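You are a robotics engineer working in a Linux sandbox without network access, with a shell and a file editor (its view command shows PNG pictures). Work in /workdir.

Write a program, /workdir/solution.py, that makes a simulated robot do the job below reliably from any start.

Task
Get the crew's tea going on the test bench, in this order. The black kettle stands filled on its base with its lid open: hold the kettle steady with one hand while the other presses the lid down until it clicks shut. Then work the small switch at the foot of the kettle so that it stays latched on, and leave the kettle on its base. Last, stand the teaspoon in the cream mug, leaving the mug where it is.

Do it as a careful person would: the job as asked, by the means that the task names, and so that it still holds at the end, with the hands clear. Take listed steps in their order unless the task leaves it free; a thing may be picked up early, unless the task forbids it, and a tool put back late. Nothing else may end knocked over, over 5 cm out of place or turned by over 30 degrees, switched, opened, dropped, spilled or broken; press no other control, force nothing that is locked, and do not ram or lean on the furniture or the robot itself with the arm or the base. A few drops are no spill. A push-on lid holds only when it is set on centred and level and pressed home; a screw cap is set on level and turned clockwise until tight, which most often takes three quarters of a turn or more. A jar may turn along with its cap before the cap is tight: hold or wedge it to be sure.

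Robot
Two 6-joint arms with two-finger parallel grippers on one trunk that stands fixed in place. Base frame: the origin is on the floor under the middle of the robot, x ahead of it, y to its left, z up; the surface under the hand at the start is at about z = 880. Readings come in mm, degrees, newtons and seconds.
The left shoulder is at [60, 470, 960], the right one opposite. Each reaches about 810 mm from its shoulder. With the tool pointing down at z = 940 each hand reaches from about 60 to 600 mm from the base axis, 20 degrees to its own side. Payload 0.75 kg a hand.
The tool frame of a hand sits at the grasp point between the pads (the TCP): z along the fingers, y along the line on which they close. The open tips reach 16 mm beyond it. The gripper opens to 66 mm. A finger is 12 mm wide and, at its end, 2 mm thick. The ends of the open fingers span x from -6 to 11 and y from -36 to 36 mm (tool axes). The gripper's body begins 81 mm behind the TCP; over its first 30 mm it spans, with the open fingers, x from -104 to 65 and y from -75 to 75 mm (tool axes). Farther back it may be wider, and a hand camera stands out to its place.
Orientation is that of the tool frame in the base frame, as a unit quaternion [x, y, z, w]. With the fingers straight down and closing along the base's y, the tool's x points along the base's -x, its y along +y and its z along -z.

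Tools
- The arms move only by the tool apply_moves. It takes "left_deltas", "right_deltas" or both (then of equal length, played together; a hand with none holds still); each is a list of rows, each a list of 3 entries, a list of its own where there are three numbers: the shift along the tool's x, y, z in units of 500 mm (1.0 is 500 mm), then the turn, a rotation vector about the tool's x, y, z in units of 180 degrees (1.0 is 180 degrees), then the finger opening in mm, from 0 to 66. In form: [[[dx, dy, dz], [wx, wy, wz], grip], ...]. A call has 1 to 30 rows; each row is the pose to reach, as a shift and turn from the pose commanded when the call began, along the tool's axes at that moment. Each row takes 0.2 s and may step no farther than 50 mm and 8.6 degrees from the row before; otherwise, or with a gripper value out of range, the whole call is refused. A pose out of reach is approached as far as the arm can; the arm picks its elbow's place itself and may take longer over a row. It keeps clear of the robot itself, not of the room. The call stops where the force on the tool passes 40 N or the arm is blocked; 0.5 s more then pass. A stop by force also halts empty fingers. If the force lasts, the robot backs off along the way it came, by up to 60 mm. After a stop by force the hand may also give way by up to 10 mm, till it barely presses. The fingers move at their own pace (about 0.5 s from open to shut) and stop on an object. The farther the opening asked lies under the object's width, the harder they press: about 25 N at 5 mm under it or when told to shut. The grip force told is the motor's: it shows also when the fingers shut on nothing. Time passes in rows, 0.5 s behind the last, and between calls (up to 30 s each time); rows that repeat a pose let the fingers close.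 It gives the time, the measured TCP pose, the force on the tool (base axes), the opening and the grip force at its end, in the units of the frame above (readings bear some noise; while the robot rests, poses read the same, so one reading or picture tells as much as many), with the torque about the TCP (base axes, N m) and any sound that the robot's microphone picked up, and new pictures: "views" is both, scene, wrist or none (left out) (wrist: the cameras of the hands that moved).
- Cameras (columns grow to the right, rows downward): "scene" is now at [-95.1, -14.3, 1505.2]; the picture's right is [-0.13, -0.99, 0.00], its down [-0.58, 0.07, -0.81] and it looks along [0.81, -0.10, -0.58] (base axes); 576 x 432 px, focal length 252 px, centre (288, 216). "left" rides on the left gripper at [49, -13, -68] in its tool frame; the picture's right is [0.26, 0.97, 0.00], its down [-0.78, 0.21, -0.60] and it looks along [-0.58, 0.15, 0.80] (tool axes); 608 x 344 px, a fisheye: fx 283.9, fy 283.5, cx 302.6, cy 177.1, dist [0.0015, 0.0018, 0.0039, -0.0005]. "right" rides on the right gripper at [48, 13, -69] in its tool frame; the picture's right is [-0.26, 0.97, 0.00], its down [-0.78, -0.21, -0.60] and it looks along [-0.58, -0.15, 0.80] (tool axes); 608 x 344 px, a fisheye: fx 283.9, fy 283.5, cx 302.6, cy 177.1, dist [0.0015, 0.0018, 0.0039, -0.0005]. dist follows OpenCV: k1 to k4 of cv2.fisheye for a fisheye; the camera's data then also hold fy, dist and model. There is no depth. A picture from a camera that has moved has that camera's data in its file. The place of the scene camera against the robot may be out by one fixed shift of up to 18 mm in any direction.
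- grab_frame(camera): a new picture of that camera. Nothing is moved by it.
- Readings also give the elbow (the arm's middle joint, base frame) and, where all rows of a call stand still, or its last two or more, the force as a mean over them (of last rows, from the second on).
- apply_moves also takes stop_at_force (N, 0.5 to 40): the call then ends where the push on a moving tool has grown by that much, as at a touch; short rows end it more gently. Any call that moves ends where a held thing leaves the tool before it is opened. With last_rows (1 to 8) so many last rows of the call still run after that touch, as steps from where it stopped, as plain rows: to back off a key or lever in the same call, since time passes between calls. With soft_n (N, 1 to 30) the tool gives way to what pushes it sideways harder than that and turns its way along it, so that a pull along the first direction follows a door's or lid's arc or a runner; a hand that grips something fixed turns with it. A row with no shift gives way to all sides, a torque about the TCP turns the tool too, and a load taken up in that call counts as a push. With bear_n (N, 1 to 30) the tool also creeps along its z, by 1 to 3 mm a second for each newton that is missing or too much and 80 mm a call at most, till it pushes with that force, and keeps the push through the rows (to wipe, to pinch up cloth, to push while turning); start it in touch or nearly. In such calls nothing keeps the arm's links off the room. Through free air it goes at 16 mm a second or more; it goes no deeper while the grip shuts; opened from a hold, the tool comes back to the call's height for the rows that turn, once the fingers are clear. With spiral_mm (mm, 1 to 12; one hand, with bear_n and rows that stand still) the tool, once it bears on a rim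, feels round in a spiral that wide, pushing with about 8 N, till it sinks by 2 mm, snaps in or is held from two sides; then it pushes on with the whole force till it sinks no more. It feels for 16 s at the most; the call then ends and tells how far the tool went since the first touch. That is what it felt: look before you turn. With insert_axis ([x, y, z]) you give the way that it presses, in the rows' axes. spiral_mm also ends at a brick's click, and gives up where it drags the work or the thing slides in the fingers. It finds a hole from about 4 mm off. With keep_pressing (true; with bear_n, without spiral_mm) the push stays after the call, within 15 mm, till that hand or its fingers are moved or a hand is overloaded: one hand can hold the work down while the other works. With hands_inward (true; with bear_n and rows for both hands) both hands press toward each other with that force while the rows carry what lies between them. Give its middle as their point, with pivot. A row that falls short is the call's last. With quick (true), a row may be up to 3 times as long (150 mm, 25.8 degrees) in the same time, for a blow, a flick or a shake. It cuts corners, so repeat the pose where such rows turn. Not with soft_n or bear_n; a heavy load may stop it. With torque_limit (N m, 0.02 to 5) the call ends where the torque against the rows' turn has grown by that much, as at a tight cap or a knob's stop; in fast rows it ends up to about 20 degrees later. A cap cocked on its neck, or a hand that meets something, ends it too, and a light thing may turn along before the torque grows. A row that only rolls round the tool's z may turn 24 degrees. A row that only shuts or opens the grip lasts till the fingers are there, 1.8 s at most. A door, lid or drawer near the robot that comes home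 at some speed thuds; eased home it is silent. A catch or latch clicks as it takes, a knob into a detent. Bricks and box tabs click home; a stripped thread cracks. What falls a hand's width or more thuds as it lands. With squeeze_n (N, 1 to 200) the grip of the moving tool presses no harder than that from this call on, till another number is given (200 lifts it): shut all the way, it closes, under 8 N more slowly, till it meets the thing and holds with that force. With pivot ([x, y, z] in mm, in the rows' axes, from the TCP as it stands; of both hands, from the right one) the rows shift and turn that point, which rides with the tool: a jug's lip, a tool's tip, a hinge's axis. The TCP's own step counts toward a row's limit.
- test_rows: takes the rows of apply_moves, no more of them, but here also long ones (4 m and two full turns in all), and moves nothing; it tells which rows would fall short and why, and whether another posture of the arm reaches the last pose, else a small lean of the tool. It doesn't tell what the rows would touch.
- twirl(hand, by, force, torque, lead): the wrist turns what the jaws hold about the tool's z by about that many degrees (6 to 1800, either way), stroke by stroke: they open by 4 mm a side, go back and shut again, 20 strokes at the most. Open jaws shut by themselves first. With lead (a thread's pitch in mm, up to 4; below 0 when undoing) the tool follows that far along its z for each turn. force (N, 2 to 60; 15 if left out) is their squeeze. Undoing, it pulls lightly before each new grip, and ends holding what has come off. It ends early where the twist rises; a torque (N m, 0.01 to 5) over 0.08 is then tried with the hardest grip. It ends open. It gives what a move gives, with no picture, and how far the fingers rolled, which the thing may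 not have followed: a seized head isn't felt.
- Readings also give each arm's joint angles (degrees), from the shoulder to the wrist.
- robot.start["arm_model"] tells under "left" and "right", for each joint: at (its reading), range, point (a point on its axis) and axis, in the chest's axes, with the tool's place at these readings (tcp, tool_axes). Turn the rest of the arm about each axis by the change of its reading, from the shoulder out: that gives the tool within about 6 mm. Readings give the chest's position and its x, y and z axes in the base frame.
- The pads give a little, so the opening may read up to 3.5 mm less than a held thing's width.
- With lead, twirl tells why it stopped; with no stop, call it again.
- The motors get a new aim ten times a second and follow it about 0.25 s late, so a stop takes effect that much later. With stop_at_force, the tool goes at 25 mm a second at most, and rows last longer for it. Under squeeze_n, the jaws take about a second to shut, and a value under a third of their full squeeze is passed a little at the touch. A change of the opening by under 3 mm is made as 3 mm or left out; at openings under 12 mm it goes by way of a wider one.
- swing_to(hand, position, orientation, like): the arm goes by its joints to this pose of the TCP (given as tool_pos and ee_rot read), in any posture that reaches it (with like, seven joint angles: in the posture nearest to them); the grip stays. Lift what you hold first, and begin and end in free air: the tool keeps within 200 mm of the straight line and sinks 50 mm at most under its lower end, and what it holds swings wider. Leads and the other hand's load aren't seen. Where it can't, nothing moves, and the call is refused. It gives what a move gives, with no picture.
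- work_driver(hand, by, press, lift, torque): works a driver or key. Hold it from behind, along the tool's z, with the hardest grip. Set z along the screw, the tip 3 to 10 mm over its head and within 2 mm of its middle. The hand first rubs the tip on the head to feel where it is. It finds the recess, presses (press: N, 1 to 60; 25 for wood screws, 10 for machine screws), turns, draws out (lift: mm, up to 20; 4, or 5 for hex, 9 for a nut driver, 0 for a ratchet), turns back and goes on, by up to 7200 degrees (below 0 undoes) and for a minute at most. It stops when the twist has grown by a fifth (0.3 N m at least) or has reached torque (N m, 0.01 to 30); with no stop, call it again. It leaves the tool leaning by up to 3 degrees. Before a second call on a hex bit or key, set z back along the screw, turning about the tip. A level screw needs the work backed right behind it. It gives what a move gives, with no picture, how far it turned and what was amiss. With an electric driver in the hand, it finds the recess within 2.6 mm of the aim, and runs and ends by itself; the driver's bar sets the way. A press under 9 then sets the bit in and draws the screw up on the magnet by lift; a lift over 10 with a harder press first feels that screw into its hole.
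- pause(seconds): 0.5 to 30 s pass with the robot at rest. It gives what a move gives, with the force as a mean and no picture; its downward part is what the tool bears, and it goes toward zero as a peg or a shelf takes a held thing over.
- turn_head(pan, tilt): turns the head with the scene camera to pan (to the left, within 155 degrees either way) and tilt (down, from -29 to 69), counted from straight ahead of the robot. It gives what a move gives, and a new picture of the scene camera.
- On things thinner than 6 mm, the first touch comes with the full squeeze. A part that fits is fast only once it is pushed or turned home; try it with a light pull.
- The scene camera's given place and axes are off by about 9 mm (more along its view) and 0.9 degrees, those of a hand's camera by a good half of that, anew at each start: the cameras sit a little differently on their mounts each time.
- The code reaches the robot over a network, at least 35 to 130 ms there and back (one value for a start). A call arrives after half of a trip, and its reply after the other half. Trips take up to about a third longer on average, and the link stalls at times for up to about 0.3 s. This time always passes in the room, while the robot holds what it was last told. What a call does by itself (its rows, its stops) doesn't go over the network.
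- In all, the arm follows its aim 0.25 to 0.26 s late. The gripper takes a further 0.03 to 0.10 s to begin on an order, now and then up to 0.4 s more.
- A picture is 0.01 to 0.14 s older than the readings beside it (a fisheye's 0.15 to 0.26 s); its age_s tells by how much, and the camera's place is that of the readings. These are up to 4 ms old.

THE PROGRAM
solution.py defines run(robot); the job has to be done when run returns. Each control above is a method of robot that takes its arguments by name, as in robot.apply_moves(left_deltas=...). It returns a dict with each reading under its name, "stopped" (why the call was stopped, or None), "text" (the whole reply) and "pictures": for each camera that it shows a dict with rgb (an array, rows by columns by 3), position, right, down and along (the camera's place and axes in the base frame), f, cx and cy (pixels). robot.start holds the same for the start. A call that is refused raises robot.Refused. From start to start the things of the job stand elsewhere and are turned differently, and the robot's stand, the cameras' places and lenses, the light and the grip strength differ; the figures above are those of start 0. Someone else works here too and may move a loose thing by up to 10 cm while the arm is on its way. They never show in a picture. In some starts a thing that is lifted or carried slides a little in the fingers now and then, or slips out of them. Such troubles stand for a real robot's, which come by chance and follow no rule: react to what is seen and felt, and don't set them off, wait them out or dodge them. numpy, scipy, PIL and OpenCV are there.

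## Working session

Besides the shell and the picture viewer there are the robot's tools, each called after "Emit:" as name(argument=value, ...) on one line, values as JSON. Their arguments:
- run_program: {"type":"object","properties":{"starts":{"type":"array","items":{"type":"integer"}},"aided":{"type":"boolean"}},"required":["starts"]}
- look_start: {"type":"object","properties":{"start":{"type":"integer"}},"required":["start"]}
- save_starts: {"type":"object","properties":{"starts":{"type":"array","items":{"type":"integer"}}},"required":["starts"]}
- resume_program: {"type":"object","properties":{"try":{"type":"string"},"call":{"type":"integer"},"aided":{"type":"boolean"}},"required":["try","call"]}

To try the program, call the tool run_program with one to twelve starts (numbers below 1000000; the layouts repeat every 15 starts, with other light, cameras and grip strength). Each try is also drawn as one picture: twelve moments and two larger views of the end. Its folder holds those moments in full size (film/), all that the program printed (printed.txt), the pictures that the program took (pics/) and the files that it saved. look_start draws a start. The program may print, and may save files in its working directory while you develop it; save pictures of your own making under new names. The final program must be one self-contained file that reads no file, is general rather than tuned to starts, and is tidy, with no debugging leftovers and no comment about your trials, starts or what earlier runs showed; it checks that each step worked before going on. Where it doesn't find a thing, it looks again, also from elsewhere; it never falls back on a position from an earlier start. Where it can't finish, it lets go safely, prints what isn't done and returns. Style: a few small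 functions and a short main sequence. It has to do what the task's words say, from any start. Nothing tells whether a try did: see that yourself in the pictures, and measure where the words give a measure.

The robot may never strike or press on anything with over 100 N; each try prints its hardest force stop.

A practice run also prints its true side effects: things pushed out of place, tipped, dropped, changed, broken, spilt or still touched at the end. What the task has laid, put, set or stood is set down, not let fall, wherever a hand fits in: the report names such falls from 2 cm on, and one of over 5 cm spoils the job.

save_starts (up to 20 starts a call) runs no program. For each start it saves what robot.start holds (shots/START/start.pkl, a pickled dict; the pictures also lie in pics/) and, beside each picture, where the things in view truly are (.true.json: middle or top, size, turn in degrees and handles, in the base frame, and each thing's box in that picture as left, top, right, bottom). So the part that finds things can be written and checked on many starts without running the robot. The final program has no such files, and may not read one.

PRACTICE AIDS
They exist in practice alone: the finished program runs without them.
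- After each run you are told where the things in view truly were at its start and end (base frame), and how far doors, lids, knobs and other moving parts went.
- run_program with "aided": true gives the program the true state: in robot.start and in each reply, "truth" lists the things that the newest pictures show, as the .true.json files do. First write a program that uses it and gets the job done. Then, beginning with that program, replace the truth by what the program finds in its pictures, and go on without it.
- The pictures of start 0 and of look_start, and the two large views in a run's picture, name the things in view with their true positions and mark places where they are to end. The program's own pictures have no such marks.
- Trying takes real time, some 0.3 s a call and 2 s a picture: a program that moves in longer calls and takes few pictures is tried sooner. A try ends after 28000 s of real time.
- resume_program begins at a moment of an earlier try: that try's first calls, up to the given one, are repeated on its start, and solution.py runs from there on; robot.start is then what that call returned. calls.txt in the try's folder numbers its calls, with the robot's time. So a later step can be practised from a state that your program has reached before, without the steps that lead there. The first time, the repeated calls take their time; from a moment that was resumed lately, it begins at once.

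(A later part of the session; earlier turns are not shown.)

View /workdir/runs/056_start149/film.png

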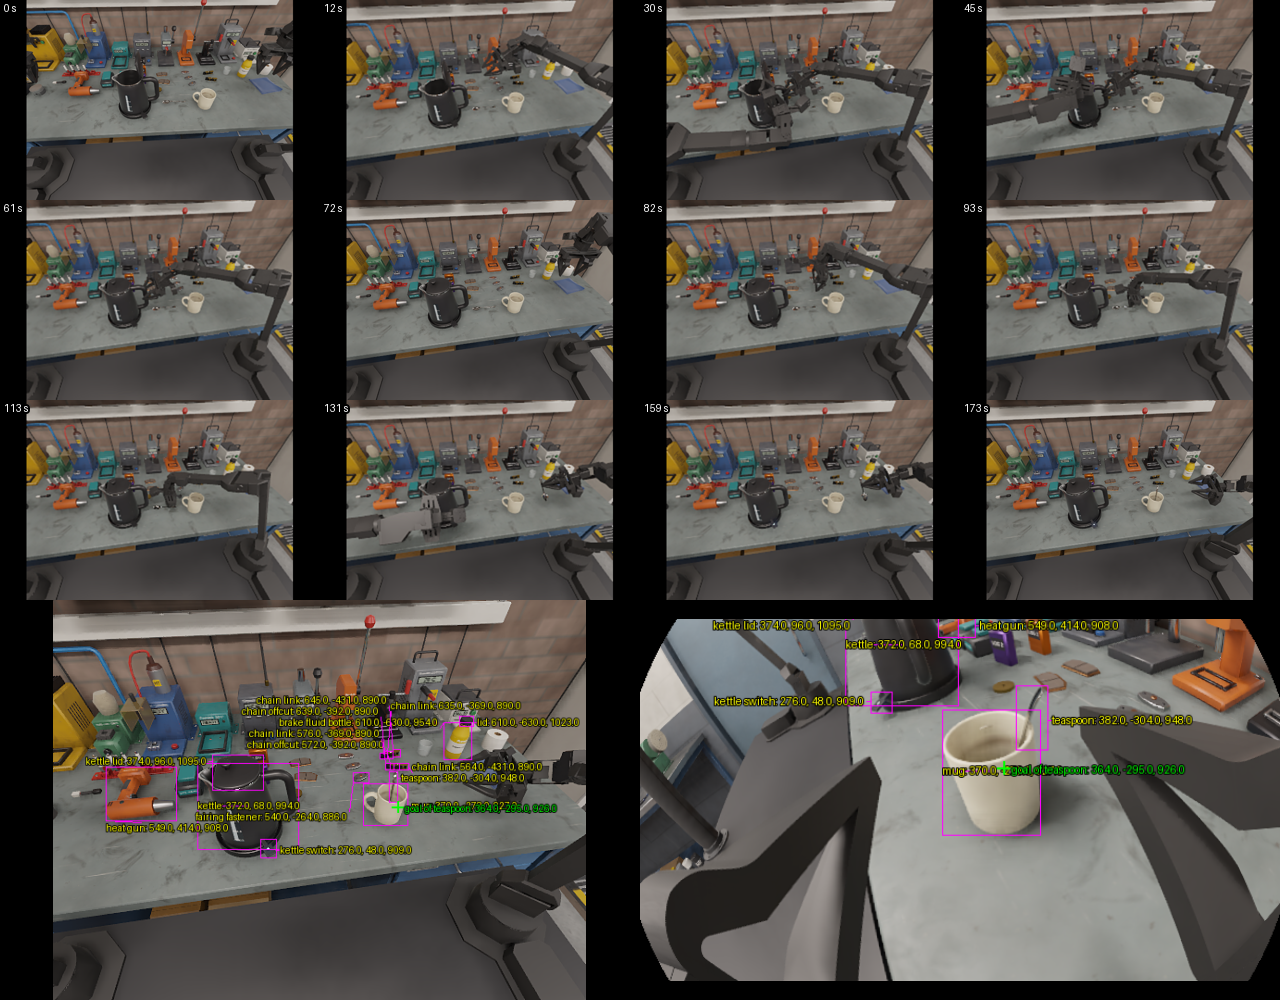

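Emit:
run_program(starts=[180,181,182,183,184,185,186,187,188,189,190,191])

```text
start 180: the program ran to its end; ended at 153 s after 83 calls; force stops 0; side effects: none; picture: runs/057_start180/film.png
truly, at the start (base frame, mm): kettle middle [420.0, 69.0, 994.0], turned -90.0 degrees; kettle lid middle [421.0, 47.0, 1152.0], turned to 81.7 degrees (shut 0.0, open 82.0); kettle switch middle [323.0, 45.0, 918.0], turned to 0.0 degrees (shut 0.0, open 14.0); teaspoon middle [413.0, -152.0, 887.0], turned -23.0 degrees; mug middle [367.0, -311.0, 927.0], turned -53.0 degrees; heat gun middle [599.0, 414.0, 908.0], turned -90.0 degrees; lid middle [660.0, -630.0, 1023.0], turned -90.0 degrees; chain link middle [614.0, -431.0, 890.0], turned to 0.0 degrees (shut -50.0, open 50.0); chain link middle [617.0, -415.0, 890.0], turned to -0.0 degrees (shut -50.0, open 50.0); chain offcut middle [622.0, -392.0, 890.0], turned -101.0 degrees; piston middle [560.0, 700.0, 902.0], turned -90.0 degrees; chain link middle [626.0, -369.0, 890.0], turned to -0.0 degrees (shut -50.0, open 50.0); brake fluid bottle middle [660.0, -630.0, 954.0], turned -90.0 degrees
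truly, at the end (base frame, mm): kettle middle [419.0, 70.0, 994.0], turned -91.0 degrees; kettle lid middle [420.0, 98.0, 1095.0], turned to -0.0 degrees (shut 0.0, open 82.0); kettle switch middle [323.0, 47.0, 909.0], turned to 14.0 degrees (shut 0.0, open 14.0); teaspoon middle [351.0, -272.0, 953.0], turned -101.0 degrees; mug middle [367.0, -311.0, 927.0], turned -53.0 degrees; chain link middle [614.0, -431.0, 890.0], turned to 0.0 degrees (shut -50.0, open 50.0); chain link middle [617.0, -415.0, 890.0], turned to -0.0 degrees (shut -50.0, open 50.0); chain offcut middle [622.0, -392.0, 890.0], turned -101.0 degrees; heat gun middle [599.0, 414.0, 908.0], turned -90.0 degrees; chain link middle [626.0, -369.0, 890.0], turned to -0.0 degrees (shut -50.0, open 50.0); fairing fastener middle [590.0, -264.0, 886.0], turned -62.0 degrees; lid middle [660.0, -630.0, 1023.0], turned -90.0 degrees; piston middle [560.0, 700.0, 902.0], turned -90.0 degrees; chain link middle [685.0, -369.0, 890.0], turned to 0.0 degrees (shut -50.0, open 50.0); chain offcut middle [689.0, -392.0, 890.0], turned -81.0 degrees; fairing fastener middle [650.0, -252.0, 886.0], turned -76.0 degrees
truly, parts that move: kettle lid turns from 0 (shut) to 82 (open) degrees: 81.7 at the start, -0 to 82 on the way, -0 at the end; kettle switch turns from 0 (shut) to 14 (open) degrees: 0 at the start, 0 to 14 on the way, 14 at the end; chain link turns from -50 (shut) to 50 (open) degrees: 0 at the start, 0 to 0 on the way, 0 at the end; chain link turns from -50 (shut) to 50 (open) degrees: -0 at the start, -0 to -0 on the way, -0 at the end; chain link turns from -50 (shut) to 50 (open) degrees: -0 at the start, -0 to -0 on the way, -0 at the end; chain link turns from -50 (shut) to 50 (open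) degrees: -0 at the start, -0 to -0 on the way, -0 at the end; heat gun trigger slides from 0 (shut) to 4 (open) mm: -0 at the start, -0 to -0 on the way, -0 at the end; gauge power switch turns from 0 (shut) to 90 (open) degrees: 0 at the start, 0 to 0 on the way, 0 at the end
The lid is shut, the kettle was switched on and the spoon stands in the mug.

start 181: the program ran to its end; ended at 150 s after 80 calls; force stops 0; side effects: none; picture: runs/057_start181/film.png
truly, at the start (base frame, mm): kettle middle [420.0, 69.0, 994.0], turned -90.0 degrees; kettle lid middle [421.0, 47.0, 1152.0], turned to 81.7 degrees (shut 0.0, open 82.0); kettle switch middle [323.0, 45.0, 918.0], turned to 0.0 degrees (shut 0.0, open 14.0); teaspoon middle [293.0, -183.0, 887.0], turned 59.0 degrees; mug middle [441.0, -138.0, 927.0], turned -68.0 degrees; heat gun middle [599.0, 414.0, 908.0], turned -90.0 degrees; chain link middle [614.0, -431.0, 890.0], turned to 0.0 degrees (shut -50.0, open 50.0); lid middle [660.0, -630.0, 1023.0], turned -90.0 degrees; chain link middle [617.0, -415.0, 890.0], turned to -0.0 degrees (shut -50.0, open 50.0); chain offcut middle [622.0, -392.0, 890.0], turned -101.0 degrees; piston middle [560.0, 700.0, 902.0], turned -90.0 degrees; chain link middle [626.0, -369.0, 890.0], turned to -0.0 degrees (shut -50.0, open 50.0); brake fluid bottle middle [660.0, -630.0, 954.0], turned -90.0 degrees; fairing fastener middle [590.0, -264.0, 886.0], turned -62.0 degrees
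truly, at the end (base frame, mm): kettle middle [421.0, 69.0, 994.0], turned -92.0 degrees; kettle lid middle [422.0, 97.0, 1095.0], turned to -0.0 degrees (shut 0.0, open 82.0); kettle switch middle [325.0, 48.0, 909.0], turned to 14.0 degrees (shut 0.0, open 14.0); teaspoon middle [436.0, -99.0, 951.0], turned -100.0 degrees; mug middle [441.0, -138.0, 927.0], turned -68.0 degrees; fairing fastener middle [590.0, -264.0, 886.0], turned -62.0 degrees; fairing fastener middle [650.0, -252.0, 886.0], turned -76.0 degrees; chain link middle [626.0, -369.0, 890.0], turned to -0.0 degrees (shut -50.0, open 50.0); ride height shim middle [545.0, -40.0, 883.0], turned -90.0 degrees; chain offcut middle [622.0, -392.0, 890.0], turned -101.0 degrees; used brake pad middle [621.0, -80.0, 883.0], turned -102.0 degrees; heat gun trigger middle [578.0, 444.0, 907.0], slid to -0.0 (shut 0.0, open 4.0); heat gun middle [599.0, 414.0, 908.0], turned -90.0 degrees; fairing fastener middle [710.0, -240.0, 886.0], turned -90.0 degrees; kettle base middle [420.0, 100.0, 891.0], turned -90.0 degrees; brake pad middle [701.0, -70.0, 884.0], turned -85.0 degrees
truly, parts that move: kettle lid turns from 0 (shut) to 82 (open) degrees: 81.7 at the start, -0 to 82 on the way, -0 at the end; kettle switch turns from 0 (shut) to 14 (open) degrees: 0 at the start, 0 to 14 on the way, 14 at the end; chain link turns from -50 (shut) to 50 (open) degrees: 0 at the start, 0 to 0 on the way, 0 at the end; chain link turns from -50 (shut) to 50 (open) degrees: -0 at the start, -0 to -0 on the way, -0 at the end; chain link turns from -50 (shut) to 50 (open) degrees: -0 at the start, -0 to -0 on the way, -0 at the end; chain link turns from -50 (shut) to 50 (open) degrees: -0 at the start, -0 to -0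 on the way, -0 at the end; heat gun trigger slides from 0 (shut) to 4 (open) mm: -0 at the start, -0 to -0 on the way, -0 at the end; gauge power switch turns from 0 (shut) to 90 (open) degrees: 0 at the start, 0 to 0 on the way, 0 at the end
The lid is shut, the kettle was switched on and the spoon stands in the mug.

start 182: the program ran to its end; ended at 150 s after 80 calls; force stops 0; side effects: none; picture: runs/057_start182/film.png
truly, at the start (base frame, mm): kettle middle [470.0, 69.0, 994.0], turned -90.0 degrees; kettle lid middle [471.0, 47.0, 1152.0], turned to 81.7 degrees (shut 0.0, open 82.0); kettle switch middle [373.0, 45.0, 918.0], turned to 0.0 degrees (shut 0.0, open 14.0); teaspoon middle [356.0, -170.0, 887.0], turned -34.0 degrees; mug middle [504.0, -247.0, 927.0], turned 19.0 degrees; heat gun middle [649.0, 414.0, 908.0], turned -90.0 degrees
truly, at the end (base frame, mm): kettle middle [472.0, 70.0, 994.0], turned -91.0 degrees; kettle lid middle [473.0, 98.0, 1095.0], turned to -0.0 degrees (shut 0.0, open 82.0); kettle switch middle [377.0, 47.0, 909.0], turned to 14.0 degrees (shut 0.0, open 14.0); teaspoon middle [486.0, -230.0, 952.0], turned -88.0 degrees; mug middle [504.0, -247.0, 927.0], turned 19.0 degrees; chain link middle [664.0, -431.0, 890.0], turned to 0.0 degrees (shut -50.0, open 50.0); chain link middle [667.0, -415.0, 890.0], turned to -0.0 degrees (shut -50.0, open 50.0); chain offcut middle [672.0, -392.0, 890.0], turned -101.0 degrees; fairing fastener middle [640.0, -264.0, 886.0], turned -62.0 degrees; chain offcut middle [739.0, -392.0, 890.0], turned -81.0 degrees; fairing fastener middle [700.0, -252.0, 886.0], turned -76.0 degrees; chain link middle [745.0, -431.0, 890.0], turned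 to -0.0 degrees (shut -50.0, open 50.0); lid middle [710.0, -630.0, 1023.0], turned -90.0 degrees; sample cup middle [740.0, -530.0, 903.0], turned -90.0 degrees; brake fluid bottle middle [710.0, -630.0, 954.0], turned -90.0 degrees; fairing fastener middle [760.0, -240.0, 886.0], turned -90.0 degrees
truly, parts that move: kettle lid turns from 0 (shut) to 82 (open) degrees: 81.7 at the start, -0 to 81.9 on the way, -0 at the end; kettle switch turns from 0 (shut) to 14 (open) degrees: 0 at the start, 0 to 14 on the way, 14 at the end; chain link turns from -50 (shut) to 50 (open) degrees: -0 at the start, -0 to -0 on the way, 0 at the end; gauge power switch turns from 0 (shut) to 90 (open) degrees: 0 at the start, 0 to 0 on the way, 0 at the end; heat gun trigger slides from 0 (shut) to 4 (open) mm: -0 at the start, -0 to -0 on the way, -0 at the end; chain link turns from -50 (shut) to 50 (open) degrees: 0 at the start, 0 to 0 on the way, 0 at the end; chain link turns from -50 (shut) to 50 (open) degrees: 0 at the start, 0 to 0 on the way, 0 at the end; chain link turns from -50 (shut) to 50 (open) degrees: -0 at the start, -0 to -0 on the way, -0 at the end
The lid is shut, the kettle was switched on and the spoon stands in the mug.

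start 183: the program ran to its end; ended at 152 s after 81 calls; force stops 0; side effects: none; picture: runs/057_start183/film.png
truly, at the start (base frame, mm): kettle middle [520.0, 19.0, 994.0], turned -90.0 degrees; kettle lid middle [521.0, -3.0, 1152.0], turned to 81.7 degrees (shut 0.0, open 82.0); kettle switch middle [423.0, -5.0, 918.0], turned to 0.0 degrees (shut 0.0, open 14.0); teaspoon middle [386.0, -207.0, 887.0], turned -64.0 degrees; mug middle [547.0, -329.0, 927.0], turned -82.0 degrees
truly, at the end (base frame, mm): kettle middle [521.0, 19.0, 994.0], turned -89.0 degrees; kettle lid middle [521.0, 47.0, 1095.0], turned to -0.0 degrees (shut 0.0, open 82.0); kettle switch middle [426.0, -7.0, 909.0], turned to 14.0 degrees (shut 0.0, open 14.0); teaspoon middle [552.0, -295.0, 948.0], turned -105.0 degrees; mug middle [547.0, -329.0, 927.0], turned -82.0 degrees; chain link middle [714.0, -481.0, 890.0], turned to 0.0 degrees (shut -50.0, open 50.0); chain link middle [717.0, -465.0, 890.0], turned to -0.0 degrees (shut -50.0, open 50.0); chain offcut middle [722.0, -442.0, 890.0], turned -101.0 degrees; chain link middle [726.0, -419.0, 890.0], turned to -0.0 degrees (shut -50.0, open 50.0); fairing fastener middle [690.0, -314.0, 886.0], turned -62.0 degrees; lid middle [760.0, -680.0, 1023.0], turned -90.0 degrees; chain offcut middle [789.0, -442.0, 890.0], turned -81.0 degrees; fairing fastener middle [750.0, -302.0, 886.0], turned -76.0 degrees; sample cup middle [790.0, -580.0, 903.0], turned -90.0 degrees; brake fluid bottle middle [760.0, -680.0, 954.0], turned -90.0 degrees; fairing fastener middle [810.0, -290.0, 886.0], turned -90.0 degrees
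truly, parts that move: kettle lid turns from 0 (shut) to 82 (open) degrees: 81.7 at the start, -0 to 82 on the way, -0 at the end; kettle switch turns from 0 (shut) to 14 (open) degrees: 0 at the start, 0 to 14 on the way, 14 at the end; chain link turns from -50 (shut) to 50 (open) degrees: -0 at the start, -0 to -0 on the way, -0 at the end; gauge power switch turns from 0 (shut) to 90 (open) degrees: 0 at the start, 0 to 0 on the way, 0 at the end; chain link turns from -50 (shut) to 50 (open) degrees: -0 at the start, -0 to -0 on the way, -0 at the end; chain link turns from -50 (shut) to 50 (open) degrees: 0 at the start, 0 to 0 on the way, 0 at the end; chain link turns from -50 (shut) to 50 (open) degrees: 0 at the start, 0 to 0 on the way, 0 at the end; chain link turns from -50 (shut) to 50 (open) degrees: 0 at the start, 0 to 0 on the way, 0 at the end
The lid is shut, the kettle was switched on and the spoon stands in the mug.

start 184: the program ran to its end; ended at 149 s after 79 calls; force stops 0; side effects: none; picture: runs/057_start184/film.png
truly, at the start (base frame, mm): kettle middle [370.0, 69.0, 994.0], turned -90.0 degrees; kettle lid middle [371.0, 47.0, 1152.0], turned to 81.7 degrees (shut 0.0, open 82.0); kettle switch middle [273.0, 45.0, 918.0], turned to 0.0 degrees (shut 0.0, open 14.0); teaspoon middle [310.0, -215.0, 887.0], turned -70.0 degrees; mug middle [411.0, -138.0, 927.0], turned -95.0 degrees; heat gun trigger middle [528.0, 444.0, 907.0], slid to -0.0 (shut 0.0, open 4.0); heat gun middle [549.0, 414.0, 908.0], turned -90.0 degrees; lid middle [610.0, -630.0, 1023.0], turned -90.0 degrees; chain link middle [564.0, -431.0, 890.0], turned to 0.0 degrees (shut -50.0, open 50.0); chain link middle [567.0,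 -415.0, 890.0], turned to -0.0 degrees (shut -50.0, open 50.0); chain offcut middle [572.0, -392.0, 890.0], turned -101.0 degrees; chain link middle [576.0, -369.0, 890.0], turned to -0.0 degrees (shut -50.0, open 50.0); piston middle [510.0, 700.0, 902.0], turned -90.0 degrees; brake fluid bottle middle [610.0, -630.0, 954.0], turned -90.0 degrees; tool battery pack middle [580.0, 290.0, 911.0], turned -86.0 degrees; fairing fastener middle [540.0, -264.0, 886.0], turned -62.0 degrees
truly, at the end (base frame, mm): kettle middle [374.0, 70.0, 994.0], turned -90.0 degrees; kettle lid middle [374.0, 98.0, 1095.0], turned to -0.0 degrees (shut 0.0, open 82.0); kettle switch middle [278.0, 47.0, 909.0], turned to 14.0 degrees (shut 0.0, open 14.0); teaspoon middle [424.0, -106.0, 948.0], turned -96.0 degrees; mug middle [411.0, -138.0, 927.0], turned -95.0 degrees; fairing fastener middle [540.0, -264.0, 886.0], turned -62.0 degrees; chain offcut middle [572.0, -392.0, 890.0], turned -101.0 degrees; fairing fastener middle [600.0, -252.0, 886.0], turned -76.0 degrees; chain link middle [564.0, -431.0, 890.0], turned to 0.0 degrees (shut -50.0, open 50.0); ride height shim middle [495.0, -40.0, 883.0], turned -90.0 degrees; used brake pad middle [571.0, -80.0, 883.0], turned -102.0 degrees; heat gun trigger middle [528.0, 444.0, 907.0], slid to -0.0 (shut 0.0, open 4.0); fairing fastener middle [660.0, -240.0, 886.0], turned -90.0 degrees; heat gun middle [549.0, 414.0, 908.0], turned -90.0 degrees; brake pad middle [651.0, -70.0, 884.0], turned -85.0 degrees; piston middle [510.0, 700.0, 902.0], turned -90.0 degrees
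truly, parts that move: kettle lid turns from 0 (shut) to 82 (open) degrees: 81.7 at the start, -0 to 81.9 on the way, -0 at the end; kettle switch turns from 0 (shut) to 14 (open) degrees: 0 at the start, 0 to 14 on the way, 14 at the end; heat gun trigger slides from 0 (shut) to 4 (open) mm: -0 at the start, -0 to -0 on the way, -0 at the end; chain link turns from -50 (shut) to 50 (open) degrees: 0 at the start, 0 to 0 on the way, 0 at the end; chain link turns from -50 (shut) to 50 (open) degrees: -0 at the start, -0 to -0 on the way, -0 at the end; chain link turns from -50 (shut) to 50 (open) degrees: -0 at the start, -0 to -0 on the way, -0 at the end; chain link turns from -50 (shut) to 50 (open) degrees: -0 at the start, -0 to -0 on the way, 0 at the end; chain link turns from -50 (shut) to 50 (open) degrees: 0 at the start, 0 to 0 on the way, 0 at the end
The lid is shut, the kettle was switched on and the spoon stands in the mug.

start 185: the program ran to its end; ended at 168 s after 92 calls; force stops 0; side effects: none; picture: runs/057_start185/film.png
truly, at the start (base frame, mm): kettle middle [370.0, 69.0, 994.0], turned -90.0 degrees; kettle lid middle [371.0, 47.0, 1152.0], turned to 81.7 degrees (shut 0.0, open 82.0); kettle switch middle [273.0, 45.0, 918.0], turned to 0.0 degrees (shut 0.0, open 14.0); teaspoon middle [245.0, -203.0, 887.0], turned 112.0 degrees; mug middle [427.0, -189.0, 927.0], turned 110.0 degrees; heat gun trigger middle [528.0, 444.0, 907.0], slid to -0.0 (shut 0.0, open 4.0); heat gun middle [549.0, 414.0, 908.0], turned -90.0 degrees; lid middle [610.0, -630.0, 1023.0], turned -90.0 degrees; chain link middle [564.0, -431.0, 890.0], turned to 0.0 degrees (shut -50.0, open 50.0); chain link middle [567.0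, -415.0, 890.0], turned to -0.0 degrees (shut -50.0, open 50.0); chain offcut middle [572.0, -392.0, 890.0], turned -101.0 degrees; chain link middle [576.0, -369.0, 890.0], turned to -0.0 degrees (shut -50.0, open 50.0); piston middle [510.0, 700.0, 902.0], turned -90.0 degrees; brake fluid bottle middle [610.0, -630.0, 954.0], turned -90.0 degrees; tool battery pack middle [580.0, 290.0, 911.0], turned -86.0 degrees; sleeved sensor adaptor middle [595.0, 615.0, 886.0], turned -86.0 degrees
truly, at the end (base frame, mm): kettle middle [372.0, 69.0, 994.0], turned -89.0 degrees; kettle lid middle [372.0, 97.0, 1095.0], turned to -0.0 degrees (shut 0.0, open 82.0); kettle switch middle [277.0, 44.0, 909.0], turned to 14.0 degrees (shut 0.0, open 14.0); teaspoon middle [445.0, -187.0, 951.0], turned -153.0 degrees; mug middle [427.0, -189.0, 927.0], turned 110.0 degrees; fairing fastener middle [540.0, -264.0, 886.0], turned -62.0 degrees; chain link middle [576.0, -369.0, 890.0], turned to -0.0 degrees (shut -50.0, open 50.0); chain offcut middle [572.0, -392.0, 890.0], turned -101.0 degrees; chain link middle [567.0, -415.0, 890.0], turned to -0.0 degrees (shut -50.0, open 50.0); chain link middle [564.0, -431.0, 890.0], turned to 0.0 degrees (shut -50.0, open 50.0); fairing fastener middle [600.0, -252.0, 886.0], turned -76.0 degrees; heat gun trigger middle [528.0, 444.0, 907.0], slid to -0.0 (shut 0.0, open 4.0); chain offcut middle [639.0, -392.0, 890.0], turned -81.0 degrees; heat gun middle [549.0, 414.0, 908.0], turned -90.0 degrees; fairing fastener middle [660.0, -240.0, 886.0], turned -90.0 degrees; lid middle [610.0, -630.0, 1023.0], turned -90.0 degrees
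truly, parts that move: kettle lid turns from 0 (shut) to 82 (open) degrees: 81.7 at the start, -0 to 81.8 on the way, -0 at the end; kettle switch turns from 0 (shut) to 14 (open) degrees: 0 at the start, 0 to 14 on the way, 14 at the end; heat gun trigger slides from 0 (shut) to 4 (open) mm: -0 at the start, -0 to -0 on the way, -0 at the end; chain link turns from -50 (shut) to 50 (open) degrees: 0 at the start, 0 to 0 on the way, 0 at the end; chain link turns from -50 (shut) to 50 (open) degrees: -0 at the start, -0 to -0 on the way, -0 at the end; chain link turns from -50 (shut) to 50 (open) degrees: -0 at the start, -0 to -0 on the way, -0 at the end; chain link turns from -50 (shut) to 50 (open) degrees: -0 at the start, -0 to -0 on the way, -0 at the end; gauge power switch turns from 0 (shut) to 90 (open) degrees: 0 at the start, 0 to 0 on the way, 0 at the end
the right hand was stopped: stopped in row 9 (right hand): the held thing left the tool; the commanded pose is now the measured one
The lid is shut, the kettle was switched on and the spoon stands in the mug.

start 186: the program ran to its end; ended at 160 s after 86 calls; force stops 0; side effects: none; picture: runs/057_start186/film.png
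truly, at the start (base frame, mm): kettle middle [420.0, 119.0, 994.0], turned -90.0 degrees; kettle lid middle [421.0, 97.0, 1152.0], turned to 81.7 degrees (shut 0.0, open 82.0); kettle switch middle [323.0, 95.0, 918.0], turned to 0.0 degrees (shut 0.0, open 14.0); teaspoon middle [273.0, -15.0, 887.0], turned 89.0 degrees; mug middle [413.0, -130.0, 927.0], turned 90.0 degrees; heat gun middle [599.0, 464.0, 908.0], turned -90.0 degrees; lid middle [660.0, -580.0, 1023.0], turned -90.0 degrees; chain link middle [614.0, -381.0, 890.0], turned to 0.0 degrees (shut -50.0, open 50.0); workshop rag middle [550.0, -690.0, 883.0], its own corners [[470.0, -629.0, 881.0], [470.0, -635.0, 883.0], [473.0, -635.0, 884.0], [477.0, -630.0, 886.0]], 27% lying open; brake fluid bottle middle [660.0, -580.0, 954.0], turned -90.0 degrees; tool battery pack middle [630.0, 340.0, 911.0], turned -86.0 degrees; kettle base middle [420.0, 150.0, 891.0], turned -90.0 degrees; chain offcut middle [622.0, -342.0, 890.0], turned -101.0 degrees; chain link middle [626.0, -319.0, 890.0], turned to -0.0 degrees (shut -50.0, open 50.0)
truly, at the end (base frame, mm): kettle middle [420.0, 120.0, 994.0], turned -91.0 degrees; kettle lid middle [421.0, 148.0, 1095.0], turned to -0.0 degrees (shut 0.0, open 82.0); kettle switch middle [324.0, 97.0, 909.0], turned to 14.0 degrees (shut 0.0, open 14.0); teaspoon middle [408.0, -121.0, 953.0], turned -123.0 degrees; mug middle [413.0, -130.0, 927.0], turned 90.0 degrees; fairing fastener middle [590.0, -214.0, 886.0], turned -62.0 degrees; chain offcut middle [622.0, -342.0, 890.0], turned -101.0 degrees; chain link middle [614.0, -381.0, 890.0], turned to 0.0 degrees (shut -50.0, open 50.0); fairing fastener middle [650.0, -202.0, 886.0], turned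 -76.0 degrees; heat gun trigger middle [578.0, 494.0, 907.0], slid to -0.0 (shut 0.0, open 4.0); heat gun middle [599.0, 464.0, 908.0], turned -90.0 degrees; ride height shim middle [545.0, 10.0, 883.0], turned -90.0 degrees; used brake pad middle [621.0, -30.0, 883.0], turned -102.0 degrees; fairing fastener middle [710.0, -190.0, 886.0], turned -90.0 degrees; tool battery pack middle [630.0, 340.0, 911.0], turned -86.0 degrees; lid middle [660.0, -580.0, 1023.0], turned -90.0 degrees
truly, parts that move: kettle lid turns from 0 (shut) to 82 (open) degrees: 81.7 at the start, -0 to 81.9 on the way, -0 at the end; kettle switch turns from 0 (shut) to 14 (open) degrees: 0 at the start, 0 to 14 on the way, 14 at the end; chain link turns from -50 (shut) to 50 (open) degrees: 0 at the start, 0 to 0 on the way, 0 at the end; chain link turns from -50 (shut) to 50 (open) degrees: -0 at the start, -0 to -0 on the way, -0 at the end; chain link turns from -50 (shut) to 50 (open) degrees: 0 at the start, 0 to 0 on the way, 0 at the end; heat gun trigger slides from 0 (shut) to 4 (open) mm: -0 at the start, -0 to -0 on the way, -0 at the end; chain link turns from -50 (shut) to 50 (open) degrees: -0 at the start, -0 to -0 on the way, -0 at the end; chain link turns from -50 (shut) to 50 (open) degrees: 0 at the start, 0 to 0 on the way, 0 at the end
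The lid is shut, the kettle was switched on and the spoon stands in the mug.

start 187: the program ran to its end; ended at 170 s after 84 calls; force stops 0; side effects: none; picture: runs/057_start187/film.png
truly, at the start (base frame, mm): kettle middle [370.0, 119.0, 994.0], turned -90.0 degrees; kettle lid middle [371.0, 97.0, 1152.0], turned to 81.7 degrees (shut 0.0, open 82.0); kettle switch middle [273.0, 95.0, 918.0], turned to 0.0 degrees (shut 0.0, open 14.0); teaspoon middle [362.0, -87.0, 887.0], turned -160.0 degrees; mug middle [394.0, -253.0, 927.0], turned -168.0 degrees; heat gun trigger middle [528.0, 494.0, 907.0], slid to -0.0 (shut 0.0, open 4.0); heat gun middle [549.0, 464.0, 908.0], turned -90.0 degrees; lid middle [610.0, -580.0, 1023.0], turned -90.0 degrees; chain link middle [564.0, -381.0, 890.0], turned to 0.0 degrees (shut -50.0, open 50.0); brake fluid bottle middle [610.0, -580.0, 954.0], turned -90.0 degrees; chain link middle [567.0, -365.0, 890.0], turned to -0.0 degrees (shut -50.0, open 50.0); tool battery pack middle [580.0, 340.0, 911.0], turned -86.0 degrees; workshop rag middle [500.0, -690.0, 883.0], its own corners [[420.0, -629.0, 881.0], [420.0, -635.0, 883.0], [423.0, -635.0, 884.0], [427.0, -630.0, 886.0]], 27% lying open; chain offcut middle [572.0, -342.0, 890.0], turned -101.0 degrees; chain link middle [576.0, -319.0, 890.0], turned to -0.0 degrees (shut -50.0, open 50.0); kettle base middle [370.0, 150.0, 891.0], turned -90.0 degrees
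truly, at the end (base frame, mm): kettle middle [365.0, 122.0, 994.0], turned -89.0 degrees; kettle lid middle [365.0, 150.0, 1095.0], turned to -0.0 degrees (shut 0.0, open 82.0); kettle switch middle [270.0, 96.0, 908.0], turned to 14.0 degrees (shut 0.0, open 14.0); teaspoon middle [397.0, -230.0, 952.0], turned -13.0 degrees; mug middle [397.0, -249.0, 927.0], turned -172.0 degrees; chain link middle [564.0, -381.0, 890.0], turned to 0.0 degrees (shut -50.0, open 50.0); chain link middle [567.0, -365.0, 890.0], turned to -0.0 degrees (shut -50.0, open 50.0); chain offcut middle [572.0, -342.0, 890.0], turned -101.0 degrees; chain link middle [576.0, -319.0, 890.0], turned to -0.0 degrees (shut -50.0, open 50.0); fairing fastener middle [540.0, -214.0, 886.0], turned -62.0 degrees; chain offcut middle [639.0, -342.0, 890.0], turned -81.0 degrees; chain link middle [642.0, -365.0, 890.0], turned to 0.0 degrees (shut -50.0, open 50.0); chain link middle [635.0, -319.0, 890.0], turned to 0.0 degrees (shut -50.0, open 50.0); chain link middle [645.0, -381.0, 890.0], turned to -0.0 degrees (shut -50.0, open 50.0); sample cup middle [640.0, -480.0, 903.0], turned -90.0 degrees; lid middle [610.0, -580.0, 1023.0], turned -90.0 degrees
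truly, parts that move: kettle lid turns from 0 (shut) to 82 (open) degrees: 81.7 at the start, -0 to 82 on the way, -0 at the end; kettle switch turns from 0 (shut) to 14 (open) degrees: 0 at the start, 0 to 14 on the way, 14 at the end; heat gun trigger slides from 0 (shut) to 4 (open) mm: -0 at the start, -0 to -0 on the way, -0 at the end; chain link turns from -50 (shut) to 50 (open) degrees: 0 at the start, 0 to 0 on the way, 0 at the end; chain link turns from -50 (shut) to 50 (open) degrees: -0 at the start, -0 to -0 on the way, -0 at the end; chain link turns from -50 (shut) to 50 (open) degrees: -0 at the start, -0 to -0 on the way, -0 at the end; chain link turns from -50 (shut) to 50 (open) degrees: 0 at the start, 0 to 0 on the way, 0 at the end; chain link turns from -50 (shut) to 50 (open) degrees: -0 at the start, -0 to -0 on the way, -0 at the end
The lid is shut, the kettle was switched on and the spoon stands in the mug.

start 188: the program ran to its end; ended at 156 s after 80 calls; force stops 0; side effects: none; picture: runs/057_start188/film.png
truly, at the start (base frame, mm): kettle middle [420.0, 19.0, 994.0], turned -90.0 degrees; kettle lid middle [421.0, -3.0, 1152.0], turned to 81.7 degrees (shut 0.0, open 82.0); kettle switch middle [323.0, -5.0, 918.0], turned to 0.0 degrees (shut 0.0, open 14.0); teaspoon middle [317.0, -212.0, 887.0], turned -111.0 degrees; mug middle [469.0, -226.0, 927.0], turned -159.0 degrees; heat gun middle [599.0, 364.0, 908.0], turned -90.0 degrees; piston middle [560.0, 650.0, 902.0], turned -90.0 degrees; chain link middle [614.0, -481.0, 890.0], turned to 0.0 degrees (shut -50.0, open 50.0); chain link middle [617.0, -465.0, 890.0], turned to -0.0 degrees (shut -50.0, open 50.0); chain offcut middle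 [622.0, -442.0, 890.0], turned -101.0 degrees; chain link middle [626.0, -419.0, 890.0], turned to -0.0 degrees (shut -50.0, open 50.0); fairing fastener middle [590.0, -314.0, 886.0], turned -62.0 degrees; lid middle [660.0, -680.0, 1023.0], turned -90.0 degrees; sleeved sensor adaptor middle [645.0, 565.0, 886.0], turned -86.0 degrees
truly, at the end (base frame, mm): kettle middle [423.0, 15.0, 994.0], turned -92.0 degrees; kettle lid middle [424.0, 43.0, 1095.0], turned to -0.0 degrees (shut 0.0, open 82.0); kettle switch middle [327.0, -5.0, 909.0], turned to 14.0 degrees (shut 0.0, open 14.0); teaspoon middle [485.0, -197.0, 952.0], turned -99.0 degrees; mug middle [472.0, -227.0, 927.0], turned -158.0 degrees; fairing fastener middle [590.0, -314.0, 886.0], turned -62.0 degrees; chain link middle [626.0, -419.0, 890.0], turned to -0.0 degrees (shut -50.0, open 50.0); chain link middle [614.0, -481.0, 890.0], turned to 0.0 degrees (shut -50.0, open 50.0); fairing fastener middle [650.0, -302.0, 886.0], turned -76.0 degrees; chain link middle [685.0, -419.0, 890.0], turned to 0.0 degrees (shut -50.0, open 50.0); fairing fastener middle [710.0, -290.0, 886.0], turned -90.0 degrees; used brake pad middle [621.0, -130.0, 883.0], turned -102.0 degrees; sample cup middle [690.0, -580.0, 903.0], turned -90.0 degrees; lid middle [660.0, -680.0, 1023.0], turned -90.0 degrees; heat gun trigger middle [578.0, 394.0, 907.0], slid to -0.0 (shut 0.0, open 4.0); brake pad middle [701.0, -120.0, 884.0], turned -85.0 degrees
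truly, parts that move: kettle lid turns from 0 (shut) to 82 (open) degrees: 81.7 at the start, -0 to 81.9 on the way, -0 at the end; kettle switch turns from 0 (shut) to 14 (open) degrees: 0 at the start, 0 to 14 on the way, 14 at the end; chain link turns from -50 (shut) to 50 (open) degrees: 0 at the start, 0 to 0 on the way, 0 at the end; chain link turns from -50 (shut) to 50 (open) degrees: -0 at the start, -0 to -0 on the way, -0 at the end; chain link turns from -50 (shut) to 50 (open) degrees: -0 at the start, -0 to -0 on the way, -0 at the end; chain link turns from -50 (shut) to 50 (open) degrees: -0 at the start, -0 to -0 on the way, 0 at the end; heat gun trigger slides from 0 (shut) to 4 (open) mm: -0 at the start, -0 to -0 on the way, -0 at the end; download button slides from 0 (shut) to 4 (open) mm: -0 at the start, -0 to -0 on the way, -0 at the end
The lid is shut, the kettle was switched on and the spoon stands in the mug.

start 189: the program ran to its end; ended at 159 s after 81 calls; force stops 0; side effects: none; picture: runs/057_start189/film.png
truly, at the start (base frame, mm): kettle middle [370.0, 119.0, 994.0], turned -90.0 degrees; kettle lid middle [371.0, 97.0, 1152.0], turned to 81.7 degrees (shut 0.0, open 82.0); kettle switch middle [273.0, 95.0, 918.0], turned to 0.0 degrees (shut 0.0, open 14.0); teaspoon middle [244.0, -134.0, 887.0], turned 86.0 degrees; mug middle [387.0, -189.0, 927.0], turned -28.0 degrees; heat gun trigger middle [528.0, 494.0, 907.0], slid to -0.0 (shut 0.0, open 4.0); heat gun middle [549.0, 464.0, 908.0], turned -90.0 degrees; lid middle [610.0, -580.0, 1023.0], turned -90.0 degrees; chain link middle [564.0, -381.0, 890.0], turned to 0.0 degrees (shut -50.0, open 50.0); chain link middle [567.0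, -365.0, 890.0], turned to -0.0 degrees (shut -50.0, open 50.0); brake fluid bottle middle [610.0, -580.0, 954.0], turned -90.0 degrees; tool battery pack middle [580.0, 340.0, 911.0], turned -86.0 degrees; chain offcut middle [572.0, -342.0, 890.0], turned -101.0 degrees; workshop rag middle [500.0, -690.0, 883.0], its own corners [[420.0, -629.0, 881.0], [420.0, -635.0, 883.0], [423.0, -635.0, 884.0], [427.0, -630.0, 886.0]], 27% lying open; chain link middle [576.0, -319.0, 890.0], turned to -0.0 degrees (shut -50.0, open 50.0); kettle base middle [370.0, 150.0, 891.0], turned -90.0 degrees
truly, at the end (base frame, mm): kettle middle [373.0, 119.0, 994.0], turned -90.0 degrees; kettle lid middle [373.0, 147.0, 1095.0], turned to -0.0 degrees (shut 0.0, open 82.0); kettle switch middle [277.0, 95.0, 909.0], turned to 14.0 degrees (shut 0.0, open 14.0); teaspoon middle [376.0, -160.0, 950.0], turned -100.0 degrees; mug middle [387.0, -189.0, 927.0], turned -28.0 degrees; chain link middle [567.0, -365.0, 890.0], turned to -0.0 degrees (shut -50.0, open 50.0); chain link middle [564.0, -381.0, 890.0], turned to 0.0 degrees (shut -50.0, open 50.0); fairing fastener middle [540.0, -214.0, 886.0], turned -62.0 degrees; chain offcut middle [572.0, -342.0, 890.0], turned -101.0 degrees; chain link middle [576.0, -319.0, 890.0], turned to -0.0 degrees (shut -50.0, open 50.0); heat gun trigger middle [528.0, 494.0, 907.0], slid to -0.0 (shut 0.0, open 4.0); heat gun middle [549.0, 464.0, 908.0], turned -90.0 degrees; fairing fastener middle [600.0, -202.0, 886.0], turned -76.0 degrees; chain link middle [635.0, -319.0, 890.0], turned to 0.0 degrees (shut -50.0, open 50.0); chain offcut middle [639.0, -342.0, 890.0], turned -81.0 degrees; chain link middle [645.0, -381.0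, 890.0], turned to -0.0 degrees (shut -50.0, open 50.0)
truly, parts that move: kettle lid turns from 0 (shut) to 82 (open) degrees: 81.7 at the start, -0 to 82 on the way, -0 at the end; kettle switch turns from 0 (shut) to 14 (open) degrees: 0 at the start, 0 to 14 on the way, 14 at the end; heat gun trigger slides from 0 (shut) to 4 (open) mm: -0 at the start, -0 to -0 on the way, -0 at the end; chain link turns from -50 (shut) to 50 (open) degrees: 0 at the start, 0 to 0 on the way, 0 at the end; chain link turns from -50 (shut) to 50 (open) degrees: -0 at the start, -0 to -0 on the way, -0 at the end; chain link turns from -50 (shut) to 50 (open) degrees: -0 at the start, -0 to -0 on the way, -0 at the end; chain link turns from -50 (shut) to 50 (open) degrees: 0 at the start, 0 to 0 on the way, 0 at the end; chain link turns from -50 (shut) to 50 (open) degrees: -0 at the start, -0 to -0 on the way, -0 at the end
The lid is shut, the kettle was switched on and the spoon stands in the mug.

start 190: the program ran to its end; ended at 147 s after 77 calls; force stops 0; side effects: none; picture: runs/057_start190/film.png
truly, at the start (base frame, mm): kettle middle [370.0, 69.0, 994.0], turned -90.0 degrees; kettle lid middle [371.0, 47.0, 1152.0], turned to 81.7 degrees (shut 0.0, open 82.0); kettle switch middle [273.0, 45.0, 918.0], turned to 0.0 degrees (shut 0.0, open 14.0); teaspoon middle [309.0, -88.0, 887.0], turned 1.0 degrees; mug middle [391.0, -272.0, 927.0], turned -77.0 degrees; heat gun trigger middle [528.0, 444.0, 907.0], slid to -0.0 (shut 0.0, open 4.0); heat gun middle [549.0, 414.0, 908.0], turned -90.0 degrees; lid middle [610.0, -630.0, 1023.0], turned -90.0 degrees; chain link middle [564.0, -431.0, 890.0], turned to 0.0 degrees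 (shut -50.0, open 50.0); chain link middle [567.0, -415.0, 890.0], turned to -0.0 degrees (shut -50.0, open 50.0); chain offcut middle [572.0, -392.0, 890.0], turned -101.0 degrees; chain link middle [576.0, -369.0, 890.0], turned to -0.0 degrees (shut -50.0, open 50.0); piston middle [510.0, 700.0, 902.0], turned -90.0 degrees; brake fluid bottle middle [610.0, -630.0, 954.0], turned -90.0 degrees; fairing fastener middle [540.0, -264.0, 886.0], turned -62.0 degrees; tool battery pack middle [580.0, 290.0, 911.0], turned -86.0 degrees
truly, at the end (base frame, mm): kettle middle [374.0, 70.0, 994.0], turned -92.0 degrees; kettle lid middle [376.0, 98.0, 1095.0], turned to -0.0 degrees (shut 0.0, open 82.0); kettle switch middle [278.0, 49.0, 909.0], turned to 14.0 degrees (shut 0.0, open 14.0); teaspoon middle [401.0, -237.0, 951.0], turned -116.0 degrees; mug middle [391.0, -272.0, 927.0], turned -77.0 degrees; heat gun trigger middle [528.0, 444.0, 907.0], slid to -0.0 (shut 0.0, open 4.0); fairing fastener middle [540.0, -264.0, 886.0], turned -62.0 degrees; heat gun middle [549.0, 414.0, 908.0], turned -90.0 degrees; chain offcut middle [572.0, -392.0, 890.0], turned -101.0 degrees; chain link middle [567.0, -415.0, 890.0], turned to -0.0 degrees (shut -50.0, open 50.0); chain link middle [576.0, -369.0, 890.0], turned to -0.0 degrees (shut -50.0, open 50.0); chain link middle [564.0, -431.0, 890.0], turned to 0.0 degrees (shut -50.0, open 50.0); fairing fastener middle [600.0, -252.0, 886.0], turned -76.0 degrees; chain link middle [635.0, -369.0, 890.0], turned to 0.0 degrees (shut -50.0, open 50.0); chain offcut middle [639.0, -392.0, 890.0], turned -81.0 degrees; lid middle [610.0, -630.0, 1023.0], turned -90.0 degrees
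truly, parts that move: kettle lid turns from 0 (shut) to 82 (open) degrees: 81.7 at the start, -0 to 82 on the way, -0 at the end; kettle switch turns from 0 (shut) to 14 (open) degrees: 0 at the start, 0 to 14 on the way, 14 at the end; heat gun trigger slides from 0 (shut) to 4 (open) mm: -0 at the start, -0 to -0 on the way, -0 at the end; chain link turns from -50 (shut) to 50 (open) degrees: 0 at the start, 0 to 0 on the way, 0 at the end; chain link turns from -50 (shut) to 50 (open) degrees: -0 at the start, -0 to -0 on the way, -0 at the end; chain link turns from -50 (shut) to 50 (open) degrees: -0 at the start, -0 to -0 on the way, -0 at the end; chain link turns from -50 (shut) to 50 (open) degrees: -0 at the start, -0 to -0 on the way, 0 at the end; chain link turns from -50 (shut) to 50 (open) degrees: 0 at the start, 0 to 0 on the way, 0 at the end
The lid is shut, the kettle was switched on and the spoon stands in the mug.

start 191: the program ran to its end; ended at 155 s after 82 calls; force stops 0; side effects: none; picture: runs/057_start191/film.png
truly, at the start (base frame, mm): kettle middle [470.0, 69.0, 994.0], turned -90.0 degrees; kettle lid middle [471.0, 47.0, 1152.0], turned to 81.7 degrees (shut 0.0, open 82.0); kettle switch middle [373.0, 45.0, 918.0], turned to 0.0 degrees (shut 0.0, open 14.0); teaspoon middle [360.0, -71.0, 887.0], turned 2.0 degrees; mug middle [500.0, -240.0, 927.0], turned -44.0 degrees; heat gun middle [649.0, 414.0, 908.0], turned -90.0 degrees
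truly, at the end (base frame, mm): kettle middle [470.0, 67.0, 994.0], turned -91.0 degrees; kettle lid middle [471.0, 95.0, 1095.0], turned to -0.0 degrees (shut 0.0, open 82.0); kettle switch middle [374.0, 45.0, 909.0], turned to 14.0 degrees (shut 0.0, open 14.0); teaspoon middle [499.0, -211.0, 950.0], turned -113.0 degrees; mug middle [500.0, -240.0, 927.0], turned -44.0 degrees; chain link middle [664.0, -431.0, 890.0], turned to 0.0 degrees (shut -50.0, open 50.0); chain offcut middle [672.0, -392.0, 890.0], turned -101.0 degrees; fairing fastener middle [640.0, -264.0, 886.0], turned -62.0 degrees; chain link middle [676.0, -369.0, 890.0], turned to -0.0 degrees (shut -50.0, open 50.0); fairing fastener middle [700.0, -252.0, 886.0], turned -76.0 degrees; chain link middle [735.0, -369.0, 890.0], turned to 0.0 degrees (shut -50.0, open 50.0); chain offcut middle [739.0, -392.0, 890.0], turned -81.0 degrees; chain link middle [745.0, -431.0, 890.0], turned to -0.0 degrees (shut -50.0, open 50.0); sample cup middle [740.0, -530.0, 903.0], turned -90.0 degrees; brake fluid bottle middle [710.0, -630.0, 954.0], turned -90.0 degrees; fairing fastener middle [760.0, -240.0, 886.0], turned -90.0 degrees
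truly, parts that move: kettle lid turns from 0 (shut) to 82 (open) degrees: 81.7 at the start, -0 to 82 on the way, -0 at the end; kettle switch turns from 0 (shut) to 14 (open) degrees: 0 at the start, 0 to 14 on the way, 14 at the end; chain link turns from -50 (shut) to 50 (open) degrees: -0 at the start, -0 to -0 on the way, -0 at the end; gauge power switch turns from 0 (shut) to 90 (open) degrees: 0 at the start, 0 to 0 on the way, 0 at the end; heat gun trigger slides from 0 (shut) to 4 (open) mm: -0 at the start, -0 to -0 on the way, -0 at the end; chain link turns from -50 (shut) to 50 (open) degrees: -0 at the start, -0 to -0 on the way, -0 at the end; chain link turns from -50 (shut) to 50 (open) degrees: 0 at the start, 0 to 0 on the way, 0 at the end; chain link turns from -50 (shut) to 50 (open) degrees: 0 at the start, 0 to 0 on the way, 0 at the end
The lid is shut, the kettle was switched on and the spoon stands in the mug.
```

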